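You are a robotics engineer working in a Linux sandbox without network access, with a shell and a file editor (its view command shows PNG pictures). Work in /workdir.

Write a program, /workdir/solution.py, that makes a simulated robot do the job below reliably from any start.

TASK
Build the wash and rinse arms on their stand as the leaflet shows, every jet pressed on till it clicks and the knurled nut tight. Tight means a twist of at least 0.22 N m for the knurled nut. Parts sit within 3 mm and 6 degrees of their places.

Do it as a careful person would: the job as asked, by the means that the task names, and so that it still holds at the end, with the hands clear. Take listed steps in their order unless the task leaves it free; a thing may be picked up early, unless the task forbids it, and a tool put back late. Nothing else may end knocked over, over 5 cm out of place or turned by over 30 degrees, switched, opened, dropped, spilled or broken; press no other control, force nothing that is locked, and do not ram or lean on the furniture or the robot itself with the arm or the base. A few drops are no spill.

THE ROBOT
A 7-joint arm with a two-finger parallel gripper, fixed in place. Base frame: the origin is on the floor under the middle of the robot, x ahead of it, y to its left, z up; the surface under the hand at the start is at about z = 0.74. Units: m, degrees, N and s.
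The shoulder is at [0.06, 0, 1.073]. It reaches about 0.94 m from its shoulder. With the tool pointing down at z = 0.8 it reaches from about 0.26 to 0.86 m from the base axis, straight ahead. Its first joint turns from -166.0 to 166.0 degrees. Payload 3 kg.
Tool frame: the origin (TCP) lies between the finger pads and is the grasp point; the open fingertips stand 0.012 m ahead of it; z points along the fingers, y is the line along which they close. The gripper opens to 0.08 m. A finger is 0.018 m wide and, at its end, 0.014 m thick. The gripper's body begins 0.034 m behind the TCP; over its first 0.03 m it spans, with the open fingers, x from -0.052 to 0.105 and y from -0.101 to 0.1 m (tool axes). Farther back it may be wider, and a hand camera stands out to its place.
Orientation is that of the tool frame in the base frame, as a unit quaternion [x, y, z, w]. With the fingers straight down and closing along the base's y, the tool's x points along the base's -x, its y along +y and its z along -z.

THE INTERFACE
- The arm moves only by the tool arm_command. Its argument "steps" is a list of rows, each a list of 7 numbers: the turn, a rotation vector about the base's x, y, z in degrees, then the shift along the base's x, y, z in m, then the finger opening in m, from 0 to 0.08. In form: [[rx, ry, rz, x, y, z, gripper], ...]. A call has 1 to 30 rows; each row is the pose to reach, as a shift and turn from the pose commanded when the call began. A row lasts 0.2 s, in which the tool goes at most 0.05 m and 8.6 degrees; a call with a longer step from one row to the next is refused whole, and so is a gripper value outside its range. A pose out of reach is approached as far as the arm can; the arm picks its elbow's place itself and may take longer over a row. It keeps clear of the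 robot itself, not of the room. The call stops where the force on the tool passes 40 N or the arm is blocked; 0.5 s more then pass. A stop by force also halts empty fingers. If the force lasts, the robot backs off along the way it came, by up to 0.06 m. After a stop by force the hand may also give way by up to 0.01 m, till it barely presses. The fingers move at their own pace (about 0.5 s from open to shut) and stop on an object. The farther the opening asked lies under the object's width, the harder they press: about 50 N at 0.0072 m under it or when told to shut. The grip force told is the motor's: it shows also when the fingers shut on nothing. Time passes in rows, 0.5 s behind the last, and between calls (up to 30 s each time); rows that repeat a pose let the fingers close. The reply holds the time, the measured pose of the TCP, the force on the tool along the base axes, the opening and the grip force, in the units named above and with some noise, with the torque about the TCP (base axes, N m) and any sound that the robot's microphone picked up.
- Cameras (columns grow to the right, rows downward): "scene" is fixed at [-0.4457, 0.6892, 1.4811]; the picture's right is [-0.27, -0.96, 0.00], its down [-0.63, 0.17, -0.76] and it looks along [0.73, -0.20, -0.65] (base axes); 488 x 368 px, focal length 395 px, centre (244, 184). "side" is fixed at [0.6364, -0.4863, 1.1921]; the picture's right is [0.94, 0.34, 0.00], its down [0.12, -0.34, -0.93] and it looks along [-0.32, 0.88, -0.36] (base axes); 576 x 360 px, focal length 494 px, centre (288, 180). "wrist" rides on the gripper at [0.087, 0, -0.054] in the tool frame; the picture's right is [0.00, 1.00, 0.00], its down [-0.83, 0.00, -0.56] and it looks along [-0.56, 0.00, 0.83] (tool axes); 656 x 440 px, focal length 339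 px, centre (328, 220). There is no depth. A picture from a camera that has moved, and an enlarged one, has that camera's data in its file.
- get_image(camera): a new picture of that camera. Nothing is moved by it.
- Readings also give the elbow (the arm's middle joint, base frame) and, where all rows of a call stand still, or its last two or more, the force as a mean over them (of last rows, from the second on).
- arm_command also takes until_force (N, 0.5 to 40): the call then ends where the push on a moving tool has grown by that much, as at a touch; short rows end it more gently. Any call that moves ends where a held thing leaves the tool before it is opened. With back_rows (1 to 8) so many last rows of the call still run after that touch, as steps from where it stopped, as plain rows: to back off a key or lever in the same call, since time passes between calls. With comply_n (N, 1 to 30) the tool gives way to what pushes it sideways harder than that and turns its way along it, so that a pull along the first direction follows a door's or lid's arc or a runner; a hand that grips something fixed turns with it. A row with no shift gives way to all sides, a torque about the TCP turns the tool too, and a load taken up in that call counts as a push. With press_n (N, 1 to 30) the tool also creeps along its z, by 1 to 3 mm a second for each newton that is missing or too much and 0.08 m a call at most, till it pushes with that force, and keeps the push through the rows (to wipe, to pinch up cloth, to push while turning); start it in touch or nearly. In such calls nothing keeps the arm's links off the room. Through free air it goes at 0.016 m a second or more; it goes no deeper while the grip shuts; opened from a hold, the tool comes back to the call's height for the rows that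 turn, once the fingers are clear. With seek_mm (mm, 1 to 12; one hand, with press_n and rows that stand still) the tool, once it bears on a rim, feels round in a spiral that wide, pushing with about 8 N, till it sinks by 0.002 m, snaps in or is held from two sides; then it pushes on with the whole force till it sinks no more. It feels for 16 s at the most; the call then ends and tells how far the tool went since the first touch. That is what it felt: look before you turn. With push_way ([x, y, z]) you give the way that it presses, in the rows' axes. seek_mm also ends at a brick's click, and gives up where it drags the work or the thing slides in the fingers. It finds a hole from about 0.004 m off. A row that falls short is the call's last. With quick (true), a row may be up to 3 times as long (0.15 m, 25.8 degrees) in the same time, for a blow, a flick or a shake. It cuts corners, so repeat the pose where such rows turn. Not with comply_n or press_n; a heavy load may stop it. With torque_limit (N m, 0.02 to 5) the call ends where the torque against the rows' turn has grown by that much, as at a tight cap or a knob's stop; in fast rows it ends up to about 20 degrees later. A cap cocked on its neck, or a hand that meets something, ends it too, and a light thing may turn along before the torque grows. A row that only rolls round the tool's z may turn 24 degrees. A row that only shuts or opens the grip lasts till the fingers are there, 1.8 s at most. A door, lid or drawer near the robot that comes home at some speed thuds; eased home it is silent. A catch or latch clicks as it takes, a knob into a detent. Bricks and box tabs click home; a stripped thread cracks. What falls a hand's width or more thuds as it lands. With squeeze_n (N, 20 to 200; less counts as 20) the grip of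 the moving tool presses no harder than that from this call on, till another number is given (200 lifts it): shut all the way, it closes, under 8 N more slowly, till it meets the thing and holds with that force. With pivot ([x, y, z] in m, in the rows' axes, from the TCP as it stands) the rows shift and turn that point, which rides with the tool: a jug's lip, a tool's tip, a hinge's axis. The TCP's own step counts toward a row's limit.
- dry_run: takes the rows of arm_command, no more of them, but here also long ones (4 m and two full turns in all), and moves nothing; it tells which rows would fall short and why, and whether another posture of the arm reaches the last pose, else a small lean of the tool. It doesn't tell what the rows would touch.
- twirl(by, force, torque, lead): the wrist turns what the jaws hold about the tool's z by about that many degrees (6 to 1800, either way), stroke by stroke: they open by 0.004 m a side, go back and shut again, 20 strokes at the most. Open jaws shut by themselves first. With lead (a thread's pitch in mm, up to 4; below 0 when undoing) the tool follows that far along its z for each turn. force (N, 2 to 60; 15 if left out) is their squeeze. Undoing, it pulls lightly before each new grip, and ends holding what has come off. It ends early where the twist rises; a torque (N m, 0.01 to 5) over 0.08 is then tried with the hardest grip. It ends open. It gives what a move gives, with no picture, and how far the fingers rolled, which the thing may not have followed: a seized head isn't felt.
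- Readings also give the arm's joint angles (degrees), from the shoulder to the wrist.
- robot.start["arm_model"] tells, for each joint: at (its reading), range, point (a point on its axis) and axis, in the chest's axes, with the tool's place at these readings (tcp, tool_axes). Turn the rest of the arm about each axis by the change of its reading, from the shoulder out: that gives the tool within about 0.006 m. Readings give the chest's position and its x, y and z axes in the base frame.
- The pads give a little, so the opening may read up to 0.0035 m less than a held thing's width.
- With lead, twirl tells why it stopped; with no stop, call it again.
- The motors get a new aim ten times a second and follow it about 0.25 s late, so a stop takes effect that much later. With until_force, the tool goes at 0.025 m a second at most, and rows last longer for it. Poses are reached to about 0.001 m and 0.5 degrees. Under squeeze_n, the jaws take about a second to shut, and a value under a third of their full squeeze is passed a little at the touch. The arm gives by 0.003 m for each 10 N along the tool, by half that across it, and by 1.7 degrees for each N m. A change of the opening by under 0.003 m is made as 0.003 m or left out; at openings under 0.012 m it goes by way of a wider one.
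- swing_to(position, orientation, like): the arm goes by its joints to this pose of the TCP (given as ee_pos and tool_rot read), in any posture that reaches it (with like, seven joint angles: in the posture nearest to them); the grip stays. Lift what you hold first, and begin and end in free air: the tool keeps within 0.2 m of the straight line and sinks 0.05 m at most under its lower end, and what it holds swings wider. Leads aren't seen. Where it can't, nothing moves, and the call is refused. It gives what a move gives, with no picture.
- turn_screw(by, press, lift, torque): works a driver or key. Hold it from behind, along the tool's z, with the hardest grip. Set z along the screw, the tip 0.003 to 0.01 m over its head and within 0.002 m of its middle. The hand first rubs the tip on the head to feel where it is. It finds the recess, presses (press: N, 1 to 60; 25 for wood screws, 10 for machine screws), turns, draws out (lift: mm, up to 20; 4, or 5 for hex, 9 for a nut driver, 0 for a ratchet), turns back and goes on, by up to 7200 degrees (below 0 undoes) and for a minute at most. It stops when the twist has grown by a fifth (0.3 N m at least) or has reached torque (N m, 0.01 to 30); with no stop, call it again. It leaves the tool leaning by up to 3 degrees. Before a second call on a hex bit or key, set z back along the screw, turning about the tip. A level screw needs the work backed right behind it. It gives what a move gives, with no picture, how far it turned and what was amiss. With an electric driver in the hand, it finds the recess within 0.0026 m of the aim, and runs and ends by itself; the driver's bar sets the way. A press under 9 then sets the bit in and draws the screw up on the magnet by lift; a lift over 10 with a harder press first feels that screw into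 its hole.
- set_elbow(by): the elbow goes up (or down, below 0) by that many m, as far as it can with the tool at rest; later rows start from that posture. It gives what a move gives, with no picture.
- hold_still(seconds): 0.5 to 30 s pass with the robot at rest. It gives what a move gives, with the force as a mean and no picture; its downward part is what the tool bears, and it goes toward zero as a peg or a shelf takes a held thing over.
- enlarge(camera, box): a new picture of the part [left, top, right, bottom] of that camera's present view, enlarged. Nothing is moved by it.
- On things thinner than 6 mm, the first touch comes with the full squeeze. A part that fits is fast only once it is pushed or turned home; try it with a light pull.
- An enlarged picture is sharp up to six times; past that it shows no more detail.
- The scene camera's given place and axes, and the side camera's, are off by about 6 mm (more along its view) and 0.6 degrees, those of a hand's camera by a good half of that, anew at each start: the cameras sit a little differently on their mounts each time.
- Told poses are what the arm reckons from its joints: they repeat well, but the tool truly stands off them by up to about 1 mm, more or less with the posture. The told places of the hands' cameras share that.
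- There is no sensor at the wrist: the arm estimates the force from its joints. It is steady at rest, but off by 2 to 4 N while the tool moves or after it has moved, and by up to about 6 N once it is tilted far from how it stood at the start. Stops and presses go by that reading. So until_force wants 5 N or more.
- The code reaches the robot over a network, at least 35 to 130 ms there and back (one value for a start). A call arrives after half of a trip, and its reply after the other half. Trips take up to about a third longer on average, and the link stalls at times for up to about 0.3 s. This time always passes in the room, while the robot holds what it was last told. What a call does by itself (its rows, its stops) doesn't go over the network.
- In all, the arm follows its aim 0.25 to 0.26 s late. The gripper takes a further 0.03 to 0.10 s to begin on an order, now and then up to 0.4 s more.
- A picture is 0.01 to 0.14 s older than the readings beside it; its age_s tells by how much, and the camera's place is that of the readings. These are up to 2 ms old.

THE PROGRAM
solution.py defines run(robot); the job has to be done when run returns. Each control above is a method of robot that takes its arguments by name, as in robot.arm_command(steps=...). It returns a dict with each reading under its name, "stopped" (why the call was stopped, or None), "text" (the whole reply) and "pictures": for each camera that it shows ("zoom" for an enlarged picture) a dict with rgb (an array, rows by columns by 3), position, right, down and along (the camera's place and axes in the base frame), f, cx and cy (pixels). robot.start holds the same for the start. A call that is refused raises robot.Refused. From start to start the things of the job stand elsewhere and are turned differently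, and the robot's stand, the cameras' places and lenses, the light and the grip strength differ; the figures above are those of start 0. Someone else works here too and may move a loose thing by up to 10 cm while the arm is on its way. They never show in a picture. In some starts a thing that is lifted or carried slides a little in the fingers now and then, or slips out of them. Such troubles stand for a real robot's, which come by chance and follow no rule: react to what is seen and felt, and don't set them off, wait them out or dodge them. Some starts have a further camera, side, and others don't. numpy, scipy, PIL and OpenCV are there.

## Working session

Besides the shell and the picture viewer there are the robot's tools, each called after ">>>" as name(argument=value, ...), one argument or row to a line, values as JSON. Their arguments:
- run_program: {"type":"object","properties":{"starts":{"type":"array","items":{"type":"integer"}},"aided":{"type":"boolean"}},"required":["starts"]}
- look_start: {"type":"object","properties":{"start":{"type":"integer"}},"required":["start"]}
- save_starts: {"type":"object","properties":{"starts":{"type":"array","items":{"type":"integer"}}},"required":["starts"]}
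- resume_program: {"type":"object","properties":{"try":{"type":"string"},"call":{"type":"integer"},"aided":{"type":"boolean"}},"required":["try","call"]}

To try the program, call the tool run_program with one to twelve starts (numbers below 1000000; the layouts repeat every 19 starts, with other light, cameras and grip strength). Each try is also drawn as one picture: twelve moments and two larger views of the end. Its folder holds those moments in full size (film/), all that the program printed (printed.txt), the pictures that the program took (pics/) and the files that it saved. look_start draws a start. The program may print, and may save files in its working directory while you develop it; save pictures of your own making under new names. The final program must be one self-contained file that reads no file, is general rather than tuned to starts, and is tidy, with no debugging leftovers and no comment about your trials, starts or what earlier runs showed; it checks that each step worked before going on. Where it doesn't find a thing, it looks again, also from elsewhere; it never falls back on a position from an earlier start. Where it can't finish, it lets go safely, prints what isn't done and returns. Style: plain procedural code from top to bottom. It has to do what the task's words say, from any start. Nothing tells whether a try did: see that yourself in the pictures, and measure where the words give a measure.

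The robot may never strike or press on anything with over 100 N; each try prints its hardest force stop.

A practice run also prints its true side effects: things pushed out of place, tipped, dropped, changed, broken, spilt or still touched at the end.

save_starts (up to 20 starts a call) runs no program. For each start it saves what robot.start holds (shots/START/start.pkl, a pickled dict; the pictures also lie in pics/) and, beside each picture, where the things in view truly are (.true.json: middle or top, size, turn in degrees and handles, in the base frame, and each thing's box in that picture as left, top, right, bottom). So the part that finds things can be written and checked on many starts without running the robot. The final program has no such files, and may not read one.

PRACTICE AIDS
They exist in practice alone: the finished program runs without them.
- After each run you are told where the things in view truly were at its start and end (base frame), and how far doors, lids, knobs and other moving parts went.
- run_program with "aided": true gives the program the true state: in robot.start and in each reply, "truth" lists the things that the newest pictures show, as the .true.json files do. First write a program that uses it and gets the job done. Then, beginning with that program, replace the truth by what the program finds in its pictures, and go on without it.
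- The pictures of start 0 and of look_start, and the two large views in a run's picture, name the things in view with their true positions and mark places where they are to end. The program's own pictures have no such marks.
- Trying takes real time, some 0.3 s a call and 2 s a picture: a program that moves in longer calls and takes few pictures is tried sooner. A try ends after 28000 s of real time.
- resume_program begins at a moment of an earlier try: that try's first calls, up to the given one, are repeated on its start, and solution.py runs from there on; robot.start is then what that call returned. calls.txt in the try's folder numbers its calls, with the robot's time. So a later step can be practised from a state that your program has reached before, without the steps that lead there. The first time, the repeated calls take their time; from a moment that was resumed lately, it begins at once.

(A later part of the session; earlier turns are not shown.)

```bash
cd /workdir; cat build.sh; wc -l src/*; cat src/a_geometry.py src/b_shapes.py src/c_pictures.py
```

```text
#!/bin/bash
cd /workdir; if [ "$1" = final ]; then cat src/[a-y]*.py > solution.py; else cat src/[a-y]*.py dev/z_log.py $1 > solution.py; fi; python3 -m py_compile solution.py && wc -l solution.py; rm -rf __pycache__
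   96 src/a_geometry.py
  140 src/b_shapes.py
  259 src/c_pictures.py
  258 src/d_arm.py
  164 src/e_scene.py
  223 src/f_parts.py
  227 src/g_handling.py
  216 src/h_assembly.py
   46 src/y_main.py
 1629 total
"""Builds the wash and rinse arms on their stand, in the order of the leaflet.

Lengths are millimetres and angles degrees. A pose is a 4 x 4 matrix in the robot's base frame.
Things are found by matching models of them to the edges in the wrist camera's pictures.
"""
import cv2
import numpy as np
from scipy.optimize import least_squares
from scipy.spatial import ConvexHull
from scipy.spatial.transform import Rotation

inv, norm = np.linalg.inv, np.linalg.norm


class Record:
    """A bag of named values."""

    def __init__(self, **values):
        vars(self).update(values)


class Setback(Exception):
    """An attempt went wrong in a way that a new attempt may mend."""


# ---------------------------------------------------------------- poses

def frame(position=(0, 0, 0), rotation=np.eye(3)):
    pose = np.eye(4)
    pose[:3, :3], pose[:3, 3] = rotation, position
    return pose


def shift(x=0, y=0, z=0):
    return frame((x, y, z))


def spin(axis, angle):
    return frame(rotation=turn(angle * np.eye(3)["xyz".index(axis)]))


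def turn(vector):
    return cv2.Rodrigues(np.radians(np.array(vector, float)))[0]


def carry(pose, points):
    return np.asarray(points) @ pose[:3, :3].T + pose[:3, 3]


def unit(vectors):
    return vectors / np.maximum(norm(vectors, axis=-1, keepdims=True), 1e-12)


def nudge(pose, change):
    """The pose shifted by change[:3] and turned about its own origin by change[3:]."""
    return frame(pose[:3, 3] + change[:3], turn(change[3:]) @ pose[:3, :3])


def difference(pose, other):
    """The change that nudges the other pose onto this one."""
    rotation = Rotation.from_matrix(pose[:3, :3] @ other[:3, :3].T)
    return np.r_[pose[:3, 3] - other[:3, 3], rotation.as_rotvec(degrees=True)]


def heading(vector):
    return np.degrees(np.arctan2(vector[1], vector[0]))


def lean(pose):
    """How far a part's axis is off the vertical."""
    return np.degrees(np.arccos(np.clip(pose[2, 2], -1, 1)))


def level(pose):
    return frame(pose[:3, 3]) @ spin("z", heading(pose[:3, 0]))


def raised(pose, height):
    return shift(z=height) @ pose


def wrap(angle):
    return (angle + 180) % 360 - 180


def pointing(position, yaw, tilt=0, roll=0):
    """A tool pose with the camera towards yaw. A positive tilt raises the camera's side."""
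    return frame(position) @ spin("z", yaw) @ spin("y", -tilt) @ spin("x", 180 + roll)


def attitude(tool):
    """The yaw, tilt and roll of a tool pose."""
    upright = Rotation.from_matrix(tool[:3, :3] * [1, -1, -1])
    return upright.as_euler("ZYX", degrees=True) * [1, -1, 1]


# ---------------------------------------------------------------- models

def ring(radius, z, x=0, corners=32):
    angles = np.arange(corners) * 2 * np.pi / corners
    return np.c_[x + radius * np.cos(angles), radius * np.sin(angles), np.full(corners, z)]


def lathe(profile, x=0, corners=32):
    return np.vstack([ring(radius, z, x, corners) for radius, z in profile])


def grid(xs, ys, zs):
    return np.array([[x, y, z] for x in xs for y in ys for z in zs], float)


def thinned(solid):
    """A solid with fewer corners, if it has many."""
    return solid[::1 + len(solid) // 60]


def faces(points):
    return np.unique(ConvexHull(points).equations.round(5), axis=0)


def shape(solids, lines=(), floor=-np.inf, **facts):
    """Convex solids, and closed lines that show from above (1), from below (-1) or always (0).

    Outlines under the floor are not looked for.
    """
    return Record(solids=solids, faces=[faces(solid) for solid in solids], lines=lines, floor=floor, **facts)


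def placed(model, pose):
    return [carry(pose, solid) for solid in model.solids]


def stand_shape():
    solids = [grid((-144.5, 144.5), (-24.65, 24.65), (-12, 12)),
              grid((-24.65, 24.65), (-119.6, 119.6), (-12, 12)),
              lathe([(19.9, 12), (19.9, 28.6), (18.5, 30)]),
              lathe([(4.95, 30), (4.95, 101.6)]), lathe([(4, 101.6), (4, 104)])]
    for end in (1, -1):
        low, tall = end * np.array([127.05, 134.3]), end * np.array([76.13, 83.85])
        solids += [grid(low, (-20.85, 20.85), (12, 34.7)), grid((-15.6, 15.6), tall, (12, 72.9))]
        for side in (1, -1):
            solids.append(np.array([[x, side * y, z] for x in low for y, z in
                                    ((17, 34.7), (17, 39.75), (20.95, 44.6), (20.95, 34.7))]))
            solids.append(np.array([[side * x, y, z] for y in tall for x, z in
                                    ((12, 72.9), (12, 77.9), (16.1, 82.6), (16.1, 72.9))]))
    return shape([solid - (0, 0, 0.5) for solid in solids], floor=11.4)


def finger_marks(width):
    """The edges of the pads, in the tool frame."""
    lines = []
    for side in (1, -1):
        for ends in ([(8.7, 9.43, -5), (8.7, 9.43, 10)], [(8.5, 2, 10.15), (8.5, 8, 10.15)],
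                     [(-7, 8.01, -5.65), (7, 8.01, -5.65)]):
            lines.append(((np.array(ends) + [0, width / 2, 0]) * [1, side, 1], 0))
    return shape([], lines)


def round_shape(name, colour, profile, rings, **facts):
    """A turned part, with its origin in its middle. Rests are the leans at which it can lie."""
    radii, heights = np.transpose(profile)
    flank = heights[radii == radii.max()]
    return shape([lathe(profile)], [(ring(radius, z), side) for radius, z, side in rings], name=name,
                 tint=TINTS[colour], radius=radii.max(), half=heights.max(), flank=flank, **facts)


def jet_shape(colour, radius, socket, creased):
    rings = [(radius, -9.5, -1), (socket, -9.5, -1), (3.5, 9.5, 1), (1.55, 9.5, 1)]
    return round_shape(colour + " jet", colour, [(radius, -9.5), (radius, 3.4), (3.5, 9.5)],
                       rings + [(radius, 3.4, 0)] * creased, family="jet", rests=(0, 90, 127, 180), depth=7.5)


def collar_shape(name, colour, radius, half, chamfer, **facts):
    profile = [(radius - 0.45, -half), (radius, 0.45 - half), (radius, half - 0.45), (radius - 0.45, half)]
    rings = [(r, side * z, side) for r, z in (profile[-1], (5.5, half - chamfer)) for side in (1, -1)]
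    return round_shape(name, colour, profile, rings, family="collar", **facts)


def nut_shape():
    rings = [(16.7, 8, 1), (5.4, 7.2, 1), (16.7, -3, -1), (11, -8, -1), (5.4, -7.2, -1)]
    return round_shape("nut", "brass", [(11, -8), (17, -2.7), (17, 7.6), (16.7, 8)], rings,
                       family="nut", rests=(0, 20, 90, 180), depth=4)


def arm_shape(name, length, side, half, hub, nipples, stub):
    """A bar with rounded edges, a hub and nipples. Its rim is its outline from above."""
    bar = [grid((-length, length), (3 - side - y, side - 3 + y), (3 - half - z, half - 3 + z))
           for y, z in ((3, 0), (2.6, 1.5), (1.5, 2.6), (0, 3))]
    solids = [np.vstack(bar), lathe([(hub, -half), (hub, half - 0.5), (hub - 0.5, half)])]
    rings = [ring(hub - 0.5, half), ring(7, half), ring(5.5, half - 1.5)]
    for x in np.r_[nipples, np.negative(nipples)]:
        solids.append(lathe([(stub, half), (stub, half + 7.1), (stub - 0.9, half + 8)], x, 16))
        rings.append(ring(stub - 0.9, half + 8, x, 16))
    neck = np.arcsin((side - 0.7) / hub)
    arc = hub * np.exp(1j * np.linspace(neck, np.pi - neck, 9))
    edge = np.vstack([[length, side - 0.7], np.c_[arc.real, arc.imag], [-length, side - 0.7]])
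    return shape(solids, [(line, 1) for line in rings], floor=0, name=name, family="arm", radius=side + 0.5,
                 half=half, hub=hub, flank=(3 - half, half - 3), depth=7.5,
                 rim=np.c_[np.vstack([edge, -edge]), np.full(2 * len(edge), half)])


# Brightness, red less green and blue less green, as logarithms against the table; then their spread.
TINTS = {"red": ((-0.9, 1.0, -0.05), (0.6, 0.35, 0.3)), "blue": ((-0.35, -0.45, 0.55), (0.6, 0.25, 0.2)),
         "brass": ((-0.1, 0.2, -0.75), (0.7, 0.18, 0.28)), "black": ((-1.4, -0.05, 0), (0.5, 0.25, 0.2)),
         "white": ((0.7, 0, -0.03), (0.25, 0.12, 0.12)), "grey": ((-0.45, 0, 0.03), (0.55, 0.12, 0.12))}

TABLE = 740  # about; the calibration measures it
SPINDLE_TOP = 103.7
UPRIGHT = 555  # how far out the hand is aloft when the upper arm stands upright and can untwist
ELBOW_ROOM = 255  # within this distance of the spindle the built arms may be in the hand's way
PRESS = 36  # N, the most that a jet gets at first
TORQUE = 0.32  # N m
SLANT = 25  # how far off its axis a part may be held when it's put on
# Where to try a bore that doesn't go on at once: along and across the wrist camera's line of sight.
OFFSETS = ((0, 0), (1.1, 0), (-1.1, 0), (0, 1), (0, -1), (2.2, 0), (-2.2, 0), (1.3, 1.3), (-1.3, -1.3),
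           (1.3, -1.3), (-1.3, 1.3))

STAND = stand_shape()
MAT = shape([grid((-99.3, 99.3), (-169.2, 169.2), (-12, 8))], floor=7.9)
LEAFLET = shape([carry(shift(z=5.5) @ spin("x", -29.6), grid((-210.5, 210.5), (0, 3), (0, 297)))])
PEDESTAL = shape([lathe([(10, -10), (10, -2.5)])])
WASHER = collar_shape("washer", "white", 18, 2.5, 0.9, rests=(0, 20), depth=6)
BUSH = collar_shape("bush", "grey", 13, 11, 1.45, rests=(0, 25, 90), depth=8)
NUT = nut_shape()
BLACK_JET, RED_JET = jet_shape("black", 9, 4.3, True), jet_shape("red", 9, 4.3, True)
BLUE_JET = jet_shape("blue", 7.75, 3.3, False)
LONG_ARM = arm_shape("long arm", 160, 15.1, 8, 23.85, (47, 80, 113, 148), 4)
SHORT_ARM = arm_shape("short arm", 120, 10.85, 6.5, 19.3, (55, 105), 3)

# The leaflet's steps: each part, the arm that carries it (None for the stand) and its place on that.
STEPS = ([(WASHER, None, shift(z=32.5)), (LONG_ARM, None, shift(z=43))]
         + [(BLACK_JET, LONG_ARM, shift(x, 0, 17.5)) for x in (47, 80, 113, -47, -80, -113)]
         + [(RED_JET, LONG_ARM, shift(x, 0, 17.5)) for x in (148, -148)]
         + [(BUSH, None, shift(z=62)), (SHORT_ARM, None, shift(z=79.5) @ spin("z", 90))]
         + [(BLUE_JET, SHORT_ARM, shift(x, 0, 16)) for x in (55, 105, -55, -105)]
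         + [(WASHER, None, shift(z=88.5)), (NUT, None, shift(z=99))])

# ---------------------------------------------------------------- pictures

def make_view(picture):
    left, _, right = np.linalg.svd(np.c_[picture["right"], picture["down"], picture["along"]])
    told = frame(1000 * np.array(picture["position"]), left @ right)
    return Record(told=told, pose=told, f=picture["f"], centre=np.array([picture["cx"], picture["cy"]]),
                  rgb=picture["rgb"], blind=np.zeros(picture["rgb"].shape[:2], bool), levels={})


def place_view(job, view):
    """Works out where the tool and the wrist camera really were for a picture."""
    view.tool = nudge(view.told, job.told_error) @ inv(job.told_mount)
    view.pose = view.tool @ job.mount
    view.blind = cover(view, [carry(view.tool, finger) for finger in fingers(view.width)], 2)
    return view


def project(view, points):
    seen = (points - view.pose[:3, 3]) @ view.pose[:3, :3]
    return view.centre + view.f * seen[..., :2] / np.maximum(seen[..., 2:], 1)


def silhouette(view, points):
    return cv2.convexHull(np.clip(project(view, points), -1e4, 1e4).astype(np.float32))


def cover(view, solids, margin=0):
    """The pixels that these solids take up, grown by a margin."""
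    mask = np.zeros(view.rgb.shape[:2], np.uint8)
    for solid in solids:
        cv2.fillConvexPoly(mask, silhouette(view, solid).astype(np.int32), 1)
    return cv2.dilate(mask, np.ones((2 * margin + 1,) * 2, np.uint8)) > 0


def wrist_view(job, picture):
    view = make_view(picture)
    view.width, view.read = 1000 * job.reading["width"], tool_pose(job)
    return place_view(job, view)


def look(job, target=None, size=90):
    """A wrist picture and, given a target, an enlargement that shows size mm around it."""
    wide = wrist_view(job, job.robot.get_image(camera="wrist")["pictures"]["wrist"])
    if target is None:
        return [wide]
    whole = np.array(wide.rgb.shape[1::-1], float)
    zoom = np.clip(whole[1] * norm(target - wide.pose[:3, 3]) / (wide.f * size), 1.2, 6)
    half = whole / zoom / 2
    middle = np.clip(project(wide, target), half, whole - half)
    box = [float(side) for side in np.r_[middle - half, middle + half]]
    return [wide, wrist_view(job, job.robot.enlarge(camera="wrist", box=box)["pictures"]["zoom"])]


def softened(view, scale=1):
    """The picture shrunk by that scale and smoothed, and the slope that its grain has."""
    if scale not in view.levels:
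        image = view.rgb.astype(np.float32)
        image = cv2.resize(image, None, fx=1 / scale, fy=1 / scale, interpolation=cv2.INTER_AREA)
        image = cv2.GaussianBlur(image, (0, 0), 0.8)
        view.levels[scale] = image, np.median(norm(image[::4, 2:] - image[::4, :-2], axis=2)) / 2
    return view.levels[scale]


# ---------------------------------------------------------------- matching models to edges

def blocked(planes, points, eye):
    """Whether a convex solid lies between each point and the eye."""
    height = points @ planes[:, :3].T + planes[:, 3]
    rate = (eye - points) @ planes[:, :3].T
    crossing = -height / np.where(rate == 0, 1e-9, rate)
    return (np.where(rate < 0, crossing, 0).max(1, initial=0)
            < np.where(rate >= 0, crossing, 1).min(1, initial=1))


def outline(model, pose, view, spacing, others=()):
    """Points on the model's edges that show in the view, and the edges' normals in the picture."""
    eye = carry(inv(pose), view.pose[:3, 3])
    loops = []
    for k, solid in enumerate(model.solids):
        pixels = project(view, carry(pose, solid)).astype(np.float32)
        loops.append((solid[cv2.convexHull(pixels, returnPoints=False)[:, 0]], k))
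    loops += [(line, -1) for line, side in model.lines
              if side == 0 or side * unit(eye - line.mean(0))[2] > 0.25]
    points, normals, owners = [], [], []
    for loop, k in loops:
        loop = np.vstack([loop, loop[:1]])
        steps = np.diff(project(view, carry(pose, loop)), axis=0)
        along = np.r_[0, np.cumsum(norm(steps, axis=1))]
        stations = np.arange(spacing / 2, along[-1], max(spacing, along[-1] / 800))
        i = np.searchsorted(along, stations) - 1
        depth = np.maximum(carry(inv(view.pose) @ pose, loop)[:, 2], 1)
        near, far = (along[i + 1] - stations) / depth[i], (stations - along[i]) / depth[i + 1]
        points.append(loop[i] + (far / (near + far))[:, None] * (loop[i + 1] - loop[i]))
        normals.append(unit(steps[i]) @ [[0, -1], [1, 0]])
        owners.append(np.full(len(i), k))
    points, normals, owners = np.vstack(points), np.vstack(normals), np.concatenate(owners)
    pixels = project(view, carry(pose, points))
    shown = ((pixels > 4) & (pixels < np.array(view.rgb.shape[1::-1]) - 4)).all(1)
    shown &= points[:, 2] >= model.floor
    if model.solids:
        shown[shown] = ~view.blind[tuple(pixels[shown].astype(int).T[::-1])]
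    probes = points + 0.25 * normals @ view.pose[:3, :2].T @ pose[:3, :3]
    probes += np.where(owners < 0, 2, -0.8)[:, None] * unit(eye - probes)
    for k, planes in enumerate(model.faces):
        tested = shown & (owners != k)
        shown[tested] = ~blocked(planes, probes[tested], eye)
    for other, place in others:
        relative = inv(place) @ pose
        for planes in other.faces:
            shown[shown] = ~blocked(planes, carry(relative, probes[shown]), carry(relative, eye))
    return carry(pose, points[shown]), normals[shown]


def find_edges(image, grain, pixels, normals, reach):
    """How far along each normal the likeliest edge lies, and how distinct it is (0 to 1)."""
    steps = np.arange(-reach - 1.5, reach + 1.6, 0.5)
    tangents = normals @ [[0, 1], [-1, 0]]
    lanes = []
    for lane in (-1.5, 0, 1.5):
        at = (pixels + lane * tangents - 0.5)[:, None] + steps[:, None] * normals[:, None]
        lanes.append(cv2.remap(image, at.astype(np.float32), None, cv2.INTER_LINEAR,
                               borderMode=cv2.BORDER_REPLICATE))
    profile = sum(lanes) / 3
    slope = norm(profile[:, 4:] - profile[:, :-4], axis=2) / 2
    askew = norm(lanes[2] - lanes[0], axis=2)[:, 3:-3] / 3
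    before, here, after = slope[:, :-2], slope[:, 1:-1], slope[:, 2:]
    distinct = here ** 2 / (here ** 2 + 6 * askew ** 2 + (2 * grain + 1) ** 2)
    distinct *= (here >= before) & (here >= after)
    steps = steps[3:-3]
    merit = distinct * here ** 0.3 * np.exp(-0.8 * (steps / reach) ** 2)
    best = np.arange(len(pixels)), merit.argmax(1)
    bend = np.minimum(before + after - 2 * here, -1e-6)[best]
    return steps[best[1]] + 0.25 * np.clip((before - after)[best] / bend, -1, 1), distinct[best]


def edge_terms(model, pose, view, reach, others):
    """For each edge point: its motion with the pose, miss, distinctness, reach and weight."""
    pixel = norm(pose[:3, 3] - view.pose[:3, 3]) / view.f
    scale = 2 ** int(np.clip(np.ceil(np.log2(reach / pixel / 5)), 0, 4))
    points, normals = outline(model, pose, view, 4 * scale, others)
    if len(points) < 6:
        return np.zeros((0, 10))
    span = max(2.0, round(reach / pixel / scale))
    miss, distinct = find_edges(*softened(view, scale), project(view, points) / scale, normals, span)
    seen = carry(inv(view.pose), points)
    across = np.c_[normals, -(normals * seen[:, :2]).sum(1) / seen[:, 2]] @ view.pose[:3, :3].T
    size = scale * seen[:, 2] / view.f
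    weight = min(0.25, 16 / len(points)) / (0.12 ** 2 + (0.3 * size) ** 2)
    return np.c_[across, np.radians(np.cross(points - pose[:3, 3], across)),
                 miss * size, distinct, span * size, weight]


def fit(model, pose, views, reaches, slack, axes=np.eye(3), others=()):
    """Moves a model onto the edges within each reach in turn.

    The slack is how far the pose may be off along and about the axes. The result holds the pose,
    the share of the outline that met an edge, and how closely the edges fix the pose.
    """
    axes = np.kron(np.eye(2), axes)
    prior = axes @ np.diag(1 / np.square(slack)) @ axes.T
    moved = np.zeros(6)
    for reach in reaches:
        terms = np.vstack([np.zeros((0, 10))] + [edge_terms(model, pose, view, reach, others) for view in views])
        if not len(terms):
            return Record(pose=pose, score=0.0, firmness=prior)
        motion, (miss, distinct, span, weight) = terms[:, :6], terms[:, 6:].T
        step = np.zeros(6)
        for softness in (0.6, 0.35, 0.25):
            trust = weight * distinct / (1 + ((miss - motion @ step) / (softness * span)) ** 2)
            firmness = motion.T @ (trust[:, None] * motion) + prior
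            step = np.linalg.solve(firmness, motion.T @ (trust * miss) - prior @ moved)
        moved += step
        pose = nudge(pose, step)
    met = distinct * np.exp(-((miss - motion @ step) / (0.6 * span)) ** 2)
    return Record(pose=pose, score=np.average(met, weights=weight), firmness=firmness)


# ---------------------------------------------------------------- searching maps of the table

def make_area(origin, xs, ys, cell):
    """A map's extent: the pose of its first cell, the cell's size and the count of cells."""
    return Record(corner=origin @ shift(xs[0], ys[0]), cell=cell,
                  size=(int((xs[1] - xs[0]) / cell), int((ys[1] - ys[0]) / cell)))


def flatten(view, image, area, height):
    """An image of the view, laid out on the area at that height. What isn't seen is not a number."""
    plane = inv(view.pose) @ area.corner @ shift(z=height)
    rays = np.c_[area.cell * plane[:3, :2], plane[:3, 3]]
    lens = np.array([[view.f, 0, view.centre[0] - 0.5], [0, view.f, view.centre[1] - 0.5], [0, 0, 1]])
    image = np.array(image, np.float32)
    image[view.blind] = np.nan
    flat = cv2.warpPerspective(image, lens @ rays, area.size, borderValue=(np.nan,) * 4,
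                               flags=cv2.INTER_LINEAR | cv2.WARP_INVERSE_MAP)
    depth = rays[2, 0] * np.arange(area.size[0]) + rays[2, 1] * np.arange(area.size[1])[:, None]
    flat[depth + rays[2, 2] < 20] = np.nan
    return flat


def peaks(score, apart, count):
    """The cells (column, row) of the highest local maxima."""
    rows, columns = np.nonzero(score >= cv2.dilate(score, np.ones((apart, apart), np.uint8)))
    found = []
    for i in np.argsort(-score[rows, columns])[:20 * count]:
        if all(np.hypot(columns[i] - column, rows[i] - row) > apart / 2 for column, row in found):
            found.append((columns[i], rows[i]))
    return found[:count]


def sweep(area, maps, points, weights, yaws, count=1):
    """The level poses at which a pattern of weighted points answers the maps best."""
    half = int(norm(points, axis=1).max() / area.cell) + 2
    best = np.full(maps[0].shape, -np.inf, np.float32)
    best_yaw = np.zeros(best.shape)
    for yaw in yaws:
        cells = half + np.round(points @ spin("z", yaw)[:2, :2].T / area.cell).astype(int)
        score = 0
        for layer, weight in zip(maps, weights(yaw)):
            kernel = np.zeros((2 * half + 1,) * 2, np.float32)
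            np.add.at(kernel, (cells[:, 1], cells[:, 0]), weight)
            score = score + cv2.filter2D(layer, -1, kernel, borderType=cv2.BORDER_CONSTANT)
        best_yaw[score > best] = yaw
        best = np.maximum(best, score)
    return [(best[row, column], area.corner @ shift(column * area.cell, row * area.cell)
             @ spin("z", best_yaw[row, column])) for column, row in peaks(best, 15, count)]


def edge_maps(views, area, height):
    """The edges that the views agree on at that height, as the cosine and sine of twice their angle."""
    total = 0
    for view in views:
        dy, dx = np.gradient(flatten(view, np.log(softened(view)[0] + 20), area, height), axis=(0, 1))
        strength = (dx * dx + dy * dy).sum(2) + 0.06 ** 2
        layers = [(dx * dx - dy * dy).sum(2), (2 * dx * dy).sum(2), strength]
        total = total + np.nan_to_num(layers / strength)
    return [cv2.GaussianBlur(layer / (total[2] + 0.3), (0, 0), 1) for layer in total[:2]]


def spot_rim(views, rim, area, yaws, count):
    """The level poses at which a closed, level line follows the edges best, with a score each."""
    ends = np.roll(rim, -1, axis=0)
    pieces = [np.linspace(start, end, int(norm(end - start) / 2) + 1, endpoint=False)
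              for start, end in zip(rim, ends)]
    angles = np.repeat([heading(way) + 90 for way in ends - rim], [len(piece) for piece in pieces])

    def weights(yaw):
        doubled = np.radians(2 * (angles + yaw))
        return np.array([np.cos(doubled), np.sin(doubled)]) / len(angles)

    return sweep(area, edge_maps(views, area, rim[0, 2]), np.vstack(pieces)[:, :2], weights, yaws, count)


def mosaic(views, images, area, height):
    """The median of the views' images on the area, and zero where fewer than two of them see it."""
    layers = np.sort([flatten(view, image, area, height) for view, image in zip(views, images)], axis=0)
    count = np.isfinite(layers).sum(0, keepdims=True)
    middle = [np.take_along_axis(layers, np.maximum(count - odd, 0) // 2, 0) for odd in (0, 1)]
    return np.where(count > 1, np.mean(middle, axis=0), 0)[0]
```

```bash
cd /workdir; cat src/d_arm.py src/e_scene.py
```

```text
# ---------------------------------------------------------------- the arm and the room for it

def fingers(width):
    """Each finger as two convex solids in the tool frame."""
    pad = grid((-9, 9), (0, 14.5), (-6, 12))
    root = np.vstack([grid((-9, 9), (4, 15), [-6]), grid((-11, 11), (4, 27), [-34])])
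    return [(solid + [0, width / 2, 0]) * [1, side, 1] for side in (1, -1) for solid in (pad, root)]


def hand_points(width):
    """Points on the hand, each with the room that it needs as a fourth value."""
    tips = np.vstack([grid(np.linspace(-9, 9, 5), np.linspace(0, 14, 5), [12]), grid((-9, 0, 9), (0, 7, 15), (3, -6)),
                      grid((-10, 0, 10), (4, 21), [-16]), grid((-11, 0, 11), (6, 27), [-26])])
    tips += [0, width / 2, 0]
    body = [grid(np.linspace(-19, 19, 5), np.linspace(-101, 101, 25), [-34])]
    body += [grid((-x, x), np.linspace(-101, 101, 21), [z]) for x, z in ((23, -45), (25, -58))]
    body += [grid((-x, x), np.linspace(-101, 101, 9), [z]) for x, z in ((28, -75), (32, -95))]
    body += [grid((-52, -44, -36, -28), (-16, -8, 0, 8, 16), [-46]),
             grid([-52], (-16, 0, 16), (-58, -70, -83))]
    camera = [grid([x], (-12, 0, 12), [z]) for x, z in (
        (45, -88), (60, -81), (75, -75), (77, -64), (87, -57), (98, -51), (105, -61), (111, -71))]
    wrist = lathe([(50, z) for z in range(-110, -280, -40)], corners=8)
    groups = ((np.vstack([tips, tips * [1, -1, 1]]), 1), (np.vstack(body), 3), (np.vstack(camera), 6), (wrist, 15))
    return np.vstack([np.c_[points, np.full(len(points), room)] for points, room in groups])


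def part_points(model, pose):
    """Points on a part at that pose, each with the room that it needs as a fourth value."""
    points = np.vstack([thinned(solid) for solid in model.solids])
    points = np.vstack([points] + [model.solids[0] * (share, 1, 1) for share in np.arange(0.1, 1, 0.1)
                                   if model.family == "arm"])
    return np.c_[carry(pose, points), np.zeros(len(points))]


def make_room(job, solids):
    """Obstacles that reach down to the floor, so that a hand clear of them can go straight up."""
    planes = [np.array([[0, 0, 1, -job.table]])]
    for solid in solids:
        hull = faces(np.vstack([solid, solid * [1, 1, 0]]))
        planes.append(np.vstack([hull[hull[:, 2] > -0.5], (0, 0, 1, -solid[:, 2].max())]))
    starts = np.cumsum([0] + [len(group) for group in planes[:-1]])
    return Record(planes=np.vstack(planes).astype(np.float32), starts=starts)


def gaps(room, pose, points):
    """How much room points (with their needs) that ride on a pose have to spare over each plane."""
    placed = np.c_[carry(pose, points[:, :3]), np.ones(len(points))].astype(np.float32)
    return room.planes @ placed.T - points[:, 3].astype(np.float32)


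def clearance(room, pose, points):
    return np.maximum.reduceat(gaps(room, pose, points), room.starts, axis=0).min()


def lift_needed(room, pose, points, up):
    """How far the points have to go along a direction to be clear."""
    spare, rates = gaps(room, pose, points), np.maximum(room.planes[:, :3] @ up, 1e-4).astype(np.float32)
    return max(0.0, float(np.minimum.reduceat(-spare / rates[:, None], room.starts, axis=0).max()))


def arm_pose(job, joints):
    """The tool's pose, and each joint's point and axis, at these joint angles."""
    arm, link, points, axes = job.arm, job.arm.chest, [], []
    for angle, point, axis in zip(joints - arm.at, arm.points, arm.axes):
        points.append(carry(link, point))
        axes.append(link[:3, :3] @ axis)
        rotation = turn(angle * axis)
        link = link @ frame(point - rotation @ point, rotation)
    return link @ arm.tool, np.array(points), np.array(axes)


def bearing(job, point):
    """The direction from the robot's shoulder to a point."""
    return heading(point - carry(job.arm.chest, job.arm.points[0]))


def solve_arm(job, tool, joints=None):
    """Joint angles for a tool pose, near those given or else with the elbow up. Or None."""
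    low, high = job.arm.range.T + [[4, 4, 134, 26, 40, 8, 12], [-4, -4, -134, -6, -40, -8, -12]]
    if joints is None:
        outward, middle = bearing(job, tool[:3, 3]), job.arm.range[6].mean()
        joints = [outward, 20, 0, 105, 0, 55, middle + wrap(outward + 180 - attitude(tool)[0] - middle)]
    else:
        low, high = np.minimum(low, joints - 3), np.maximum(high, joints + 3)
    ease, scale = np.array([1, 1, 0.1, 1, 1, 1, 1]), np.array([0.2, 0.2, 0.2, 1, 1, 1])
    for _ in range(30):
        joints = np.clip(joints, low, high)
        pose, points, axes = arm_pose(job, joints)
        error = scale * difference(tool, pose)
        if norm(error) < 0.05:
            return joints
        motion = (scale * np.c_[np.radians(np.cross(axes, pose[:3, 3] - points)), axes]).T
        step = ease * (motion.T @ np.linalg.solve(motion * ease @ motion.T + 1e-3 * np.eye(6), error))
        joints = joints + step * min(1, 25 / abs(step).max())
    return None


def reachable(job, room, tool, joints=None):
    """Joint angles for a tool pose at which the forearm is clear as well, or None."""
    joints = solve_arm(job, tool, joints)
    if joints is None:
        return None
    points = arm_pose(job, joints)[1]
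    forearm = np.c_[np.linspace(points[3], points[5], 5), np.full(5, 75)]
    return joints if clearance(room, np.eye(4), forearm) > 0 else None


# ---------------------------------------------------------------- moving

def tool_pose(job):
    return frame(1000 * np.array(job.reading["ee_pos"]),
                 Rotation.from_quat(job.reading["tool_rot"]).as_matrix())


def take_reading(job, reading):
    job.reading = reading
    job.sounds += reading.get("heard", "") + " "
    if job.held and 1000 * reading["width"] < job.held.width - 4:
        job.held = None
        raise Setback("the part left the fingers")


def follow(job, path, **options):
    """Sends the tool through the poses, a row each. Returns why it stopped early, if it did."""
    for first in range(0, len(path), 20):
        start, changes = job.aim, [difference(pose, job.aim) for pose in path[first:first + 20]]
        rows = [[float(value) for value in (*change[3:], *change[:3] / 1000, job.opening / 1000)]
                for change in changes]
        reading = job.robot.arm_command(steps=rows, **options)
        job.aim, job.reading = nudge(start, changes[-1]), reading
        stopped = reading["stopped"]
        if stopped:
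            job.aim = tool_pose(job)
            if "row's line" in stopped:
                way = unit(changes[-1][:3])
                job.aim = frame(way * (way @ (job.aim - start)[:3, 3])) @ start
        take_reading(job, reading)
        if stopped:
            return stopped
    return None


def line(start, goal, stride=45, winding=0):
    """Poses along a straight line. The winding adds whole turns to the shortest change of yaw."""
    turned, way = wrap(attitude(goal) - attitude(start)) + (360 * winding, 0, 0), goal[:3, 3] - start[:3, 3]
    count = int(max(norm(way) / stride, (abs(turned[0]) + norm(turned[1:])) / 8.2)) + 1
    return [pointing(start[:3, 3] + share * way, *(attitude(start) + share * turned))
            for share in np.arange(1, count + 1) / count]


def glide(job, path):
    """A move through free air."""
    stopped = follow(job, path)
    if stopped:
        raise Setback(stopped)


def move(job, goal, stride=20):
    glide(job, line(job.aim, goal, stride) + [goal])


def touch(job, goal, force=8, stride=2):
    """A slow, straight move that ends at a touch. Tells whether it met something."""
    return follow(job, line(job.aim, goal, stride), until_force=force) is not None


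def set_opening(job, opening):
    job.opening = float(np.clip(opening, 0, 80))
    follow(job, [job.aim] * 3)


def at_height(pose, z):
    return raised(pose, z - pose[2, 3])


def route(job, start, goal, winding=0):
    """A free path for the hand and what it holds: straight, or else up, across and down. Or None."""
    canopy = carry(job.stand, lathe([(210, 0), (210, 106)], corners=12))
    rooms = make_room(job, obstacles(job)), make_room(job, [canopy])
    points = hand_points(job.opening)
    if job.held:
        points = np.vstack([hand_points(job.held.width), part_points(job.held.model, job.held.pose)])
    for z in np.r_[0, np.arange(min(start[2, 3], goal[2, 3]), job.table + 360, 20)]:
        first, last = (at_height(end, max(z, end[2, 3])) for end in (start, goal))
        across = line(last, first, 15, -winding) + [last]
        if all(clearance(room, pose, points) > 8 for pose in across for room in rooms):
            legs = (start, first, 45, 0), (first, last, 45, winding), (last, goal, 45, 0)
            return sum((line(*leg) for leg in legs if leg[3] or not np.allclose(*leg[:2])), []) + [goal] * 2
    return None


def passable(job, path, joints=None):
    """Whether there is a path, and the arm can follow it from these joint angles."""
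    room = make_room(job, obstacles(job))
    for pose in path or ():
        joints = reachable(job, room, pose, joints)
        if joints is None:
            return False
    return bool(path)


def aloft(job, tool, radius=610):
    """A pose high over the table, where the arm may swing freely."""
    shoulder = carry(job.arm.chest, job.arm.points[0])
    outward = shift(*shoulder[:2], job.table + 340) @ spin("z", bearing(job, tool[:3, 3]))
    return pointing(carry(outward, (radius, 0, 0)), attitude(tool)[0])


def accessible(job, goal):
    above = aloft(job, goal)
    return (solve_arm(job, goal) is not None and solve_arm(job, above) is not None
            and passable(job, route(job, above, goal)))


def swing(job, tool):
    """Goes to a pose by the joints, into the posture with the elbow up. Tells whether it could."""
    joints = solve_arm(job, tool)
    if joints is None:
        return False
    try:
        if abs(job.reading["joint angles"][2]) > 30:
            take_reading(job, job.robot.set_elbow(by=0.3))
        reading = job.robot.swing_to(position=(tool[:3, 3] / 1000).tolist(), like=joints.tolist(),
                                     orientation=Rotation.from_matrix(tool[:3, :3]).as_quat().tolist())
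    except job.robot.Refused:
        return False
    job.reading = reading
    job.aim = tool_pose(job) if reading["stopped"] else tool
    take_reading(job, reading)
    if reading["stopped"]:
        raise Setback(reading["stopped"])
    return True


def direct_route(job, goal):
    """A route that the arm can follow from where it is, with the wrist within its range. Or None."""
    joints, (low, high) = np.array(job.reading["joint angles"], float), job.arm.range[6]
    turned = wrap(attitude(goal)[0] - attitude(job.aim)[0])
    wrist = joints[6] - turned + wrap(bearing(job, goal[:3, 3]) - bearing(job, job.aim[:3, 3]))
    winding = round((wrist - (low + high) / 2) / 360)
    path = route(job, job.aim, goal, winding)
    return path if passable(job, path, joints) else None


def travel(job, goal):
    """Takes the hand to a pose by a free way, if need be by a swing aloft. Tells whether it could."""
    if solve_arm(job, goal) is None:
        return False
    path = direct_route(job, goal)
    twisted = abs(job.reading["joint angles"][2]) > (75 if job.held else 55)
    if (path is None or twisted) and accessible(job, goal):
        away = route(job, job.aim, aloft(job, job.aim, UPRIGHT))
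        if away:
            glide(job, away)
            path = route(job, job.aim, goal) if swing(job, aloft(job, goal)) else direct_route(job, goal)
    if path:
        glide(job, path)
    return bool(path)
# ---------------------------------------------------------------- finding the stand

def colours(view):
    """The smoothed red, green and blue of a view."""
    return np.moveaxis(softened(view)[0] + 4, 2, 0)


def steel_blue(view):
    red, green, blue = colours(view)
    return (blue > 1.45 * red) & (green > 1.15 * red) & (blue > 1.1 * green) & (blue < 2 * green)


def spot_stand(job, views):
    """Likely poses of the stand, from the blue crosses in the views, with a score each."""
    area = make_area(shift(z=job.table), (-500, 1000), (-950, 950), 5)
    points = grid(np.arange(-170, 171, 5), np.arange(-145, 146, 5), [0])[:, :2]
    outside = np.minimum((abs(points) - (144, 25)).max(1), (abs(points) - (25, 120)).max(1))
    weight = (outside < 0) / np.sum(outside < 0) - 0.7 * (outside > 10) / np.sum(outside > 10)
    found = []
    for view in views:
        layer = np.nan_to_num(flatten(view, steel_blue(view), area, 12))
        found += sweep(area, [layer], points, lambda yaw: [weight], range(0, 180, 4))
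    return sorted(found, key=lambda entry: -entry[0])


def facing(stand, direction):
    """Of the stand's two like poses, the one whose y axis is nearer to that direction."""
    return stand if abs(wrap(heading(stand[:3, 1]) - direction)) < 90 else stand @ spin("z", 180)


def viewpoint(job, target, distance, side, tilt):
    """The tool pose that has the camera look at a target, from the robot's side turned by side."""
    tool = pointing((0, 0, 0), bearing(job, target) + 180 + side, tilt)
    return frame(target - carry(tool @ job.mount, (0, 0, distance))) @ tool


def sighting(view, found, jitter):
    """A fit in the camera's frame, with weights that allow for the jitter of the tool's pose."""
    lever = np.eye(6)
    lever[:3, 3:] = np.radians(np.cross(np.eye(3), (found.pose - view.tool)[:3, 3])).T
    spread = inv(found.firmness) + lever @ np.diag(np.repeat(jitter, 3) ** 2) @ lever.T
    return view.tool, inv(view.pose) @ found.pose, np.linalg.cholesky(inv(spread)).T


def find_pads(views):
    """The tool's pose as the pads show it."""
    tool, marks = views[0].tool, finger_marks(views[0].width)
    fits = [fit(marks, tool @ shift(z=z), views, (1.5, 1, 0.6), (1, 1, 2, 0.01, 0.01, 0.01), tool[:3, :3])
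            for z in np.arange(-9, 9.1, 1.5)]
    return max(fits, key=lambda found: found.score)


def calibrate(job, stand_looks, finger_looks):
    """Finds how the wrist camera really sits, and the stand's pose, from looks at stand and fingers."""
    views, told_mount = sum(stand_looks + finger_looks, []), job.told_mount

    def told_misses(x):
        tools = [nudge(view.told, x[:6]) @ inv(nudge(told_mount, x[6:])) for view in views]
        return np.concatenate([difference(tool, view.read) * [1, 1, 1, 5, 5, 5]
                               for tool, view in zip(tools, views)] + [0.02 * x])

    def mount_misses(x):
        mount, stand = nudge(job.told_mount, x[:6]), nudge(job.stand, np.r_[x[6:9], 0, 0, x[9]])
        misses = [weights @ difference(tool @ mount @ seen, stand) for tool, seen, weights in stands]
        misses += [difference(tool @ mount @ seen, tool)[:3] / 0.2 for tool, seen in pads]
        return np.concatenate(misses + [x[:6] / [5, 5, 5, 0.4, 0.4, 0.4], [(stand[2, 3] - TABLE) / 3]])

    x = least_squares(told_misses, np.zeros(12)).x
    job.told_error, job.told_mount = x[:6], nudge(told_mount, x[6:])
    for reaches in ((12, 8, 5, 3, 1.5, 1), (2, 1, 0.7), (1, 0.7, 0.5)):
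        stands, pads = [], []
        for view in views:
            place_view(job, view)
        for group in stand_looks:
            found = fit(STAND, job.stand, group, reaches, (10, 10, 10, 2, 2, 3))
            if found.score > 0.4:
                stands.append(sighting(group[0], found, (0.2, 0.04)))
        if len(stands) < 3:
            raise Setback("the stand isn't seen clearly")
        for group in finger_looks if reaches[0] < 3 else ():
            found = find_pads(group)
            if found.score > 0.6:
                pads.append((group[0].tool, inv(group[0].pose) @ found.pose))
        x = least_squares(mount_misses, np.zeros(10), loss="soft_l1").x
        job.mount, job.stand = nudge(job.told_mount, x[:6]), nudge(job.stand, np.r_[x[6:9], 0, 0, x[9]])
    job.table = job.stand[2, 3]


def place_of(job, step):
    """A step's place on the stand, given how the arms that are on it have settled."""
    model, carrier, place = step
    return job.arms[carrier.name] @ place if carrier else job.arms.get(model.name, place)


def built(job, stand=None):
    """The stand and the parts on it, each with its pose."""
    stand = job.stand if stand is None else stand
    return [(STAND, stand)] + [(step[0], stand @ place_of(job, step)) for step in STEPS[:job.done]]


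def fit_stand(job, views, guess, reaches, slack):
    """Fits the stand and the parts on it as one, but for what the next part may hide."""
    parts, guess = built(job, np.eye(4)), at_height(guess, job.table)
    whole = shape([solid for model, pose in parts for solid in placed(model, pose)],
                  [(carry(pose, loop), side) for model, pose in parts for loop, side in model.lines], STAND.floor)
    coming = [(step[0], guess @ place_of(job, step)) for step in STEPS[job.done:][:1]]
    return fit(whole, guess, views, reaches, slack, others=coming)


def search_stand(job):
    """Looks from high up, where the fixed cameras suggest and then all round, till the stand shows."""
    cameras = [camera for camera in job.robot.start["pictures"] if camera != "wrist"]
    views = [make_view(job.robot.get_image(camera=camera)["pictures"][camera]) for camera in cameras]
    targets = [pose[:3, 3] for _, pose in spot_stand(job, views + look(job))]
    targets += [carry(spin("z", angle), (600, 0, job.table)) for angle in range(90, -91, -30)]
    move(job, at_height(job.aim, max(job.aim[2, 3], job.table + 150)), 45)
    move(job, aloft(job, job.aim, UPRIGHT), 45)
    for target in targets:
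        if not swing(job, viewpoint(job, target, 480, 0, 8)):
            continue
        views = look(job)
        _, guess = spot_stand(job, views)[0]
        guess = facing(guess, bearing(job, guess[:3, 3]) if job.stand is None else heading(job.stand[:3, 1]))
        slack = (15, 15, 8 if job.home is None else 1, 0.001, 0.001, 5)
        fits = [fit_stand(job, views, guess @ frame(offset), (10, 6, 4, 3, 2), slack)
                for offset in grid(range(-24, 25, 12), range(-24, 25, 12), [0])]
        found = max(fits, key=lambda found: found.score)
        if found.score > 0.42:
            job.stand = found.pose
            return views
    raise Setback("the stand isn't in sight")


def start_up(job):
    """Finds the stand, and calibrates the wrist camera on it and on the fingers."""
    stand_looks, finger_looks = [search_stand(job)], []
    for distance, side, tilt in ((270, 120, -10), (250, 55, 15), (270, -10, -15), (250, -70, 15)):
        stand_looks.append(go_look(job, carry(job.stand, (0, 0, 45)), distance, side, tilt, 150))
    for width in (25, 60):
        set_opening(job, width)
        finger_looks.append(look(job, job.aim[:3, 3], width + 15))
    calibrate(job, [group for group in stand_looks if group], finger_looks)
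    job.home = job.stand


def track_stand(job, views):
    """Brings the stand's pose up to date. Tells whether it is still about where it was."""
    found = fit_stand(job, views, job.stand, (5, 3, 1.5, 1), (3, 3, 0.4, 0.001, 0.001, 1))
    if found.score < 0.36:
        return False
    others = built(job, found.pose)[1:] + [(step[0], found.pose @ place_of(job, step)) for step in STEPS[job.done:][:1]]
    job.stand = fit(STAND, found.pose, views, (1.2, 0.9, 0.7), (1, 1, 0.3, 0.001, 0.001, 0.5), others=others).pose
    return True


def find_stand(job):
    """Looks whether the stand is in its place, and finds it anew if it isn't."""
    if job.setbacks % 3 == 2:
        search_stand(job)
    for side in (0, 50, -50):
        if track_stand(job, go_look(job, carry(job.stand, (0, 0, 45)), 280, side, 0, 200)):
            return
        search_stand(job)
    raise Setback("the stand isn't seen clearly")
```

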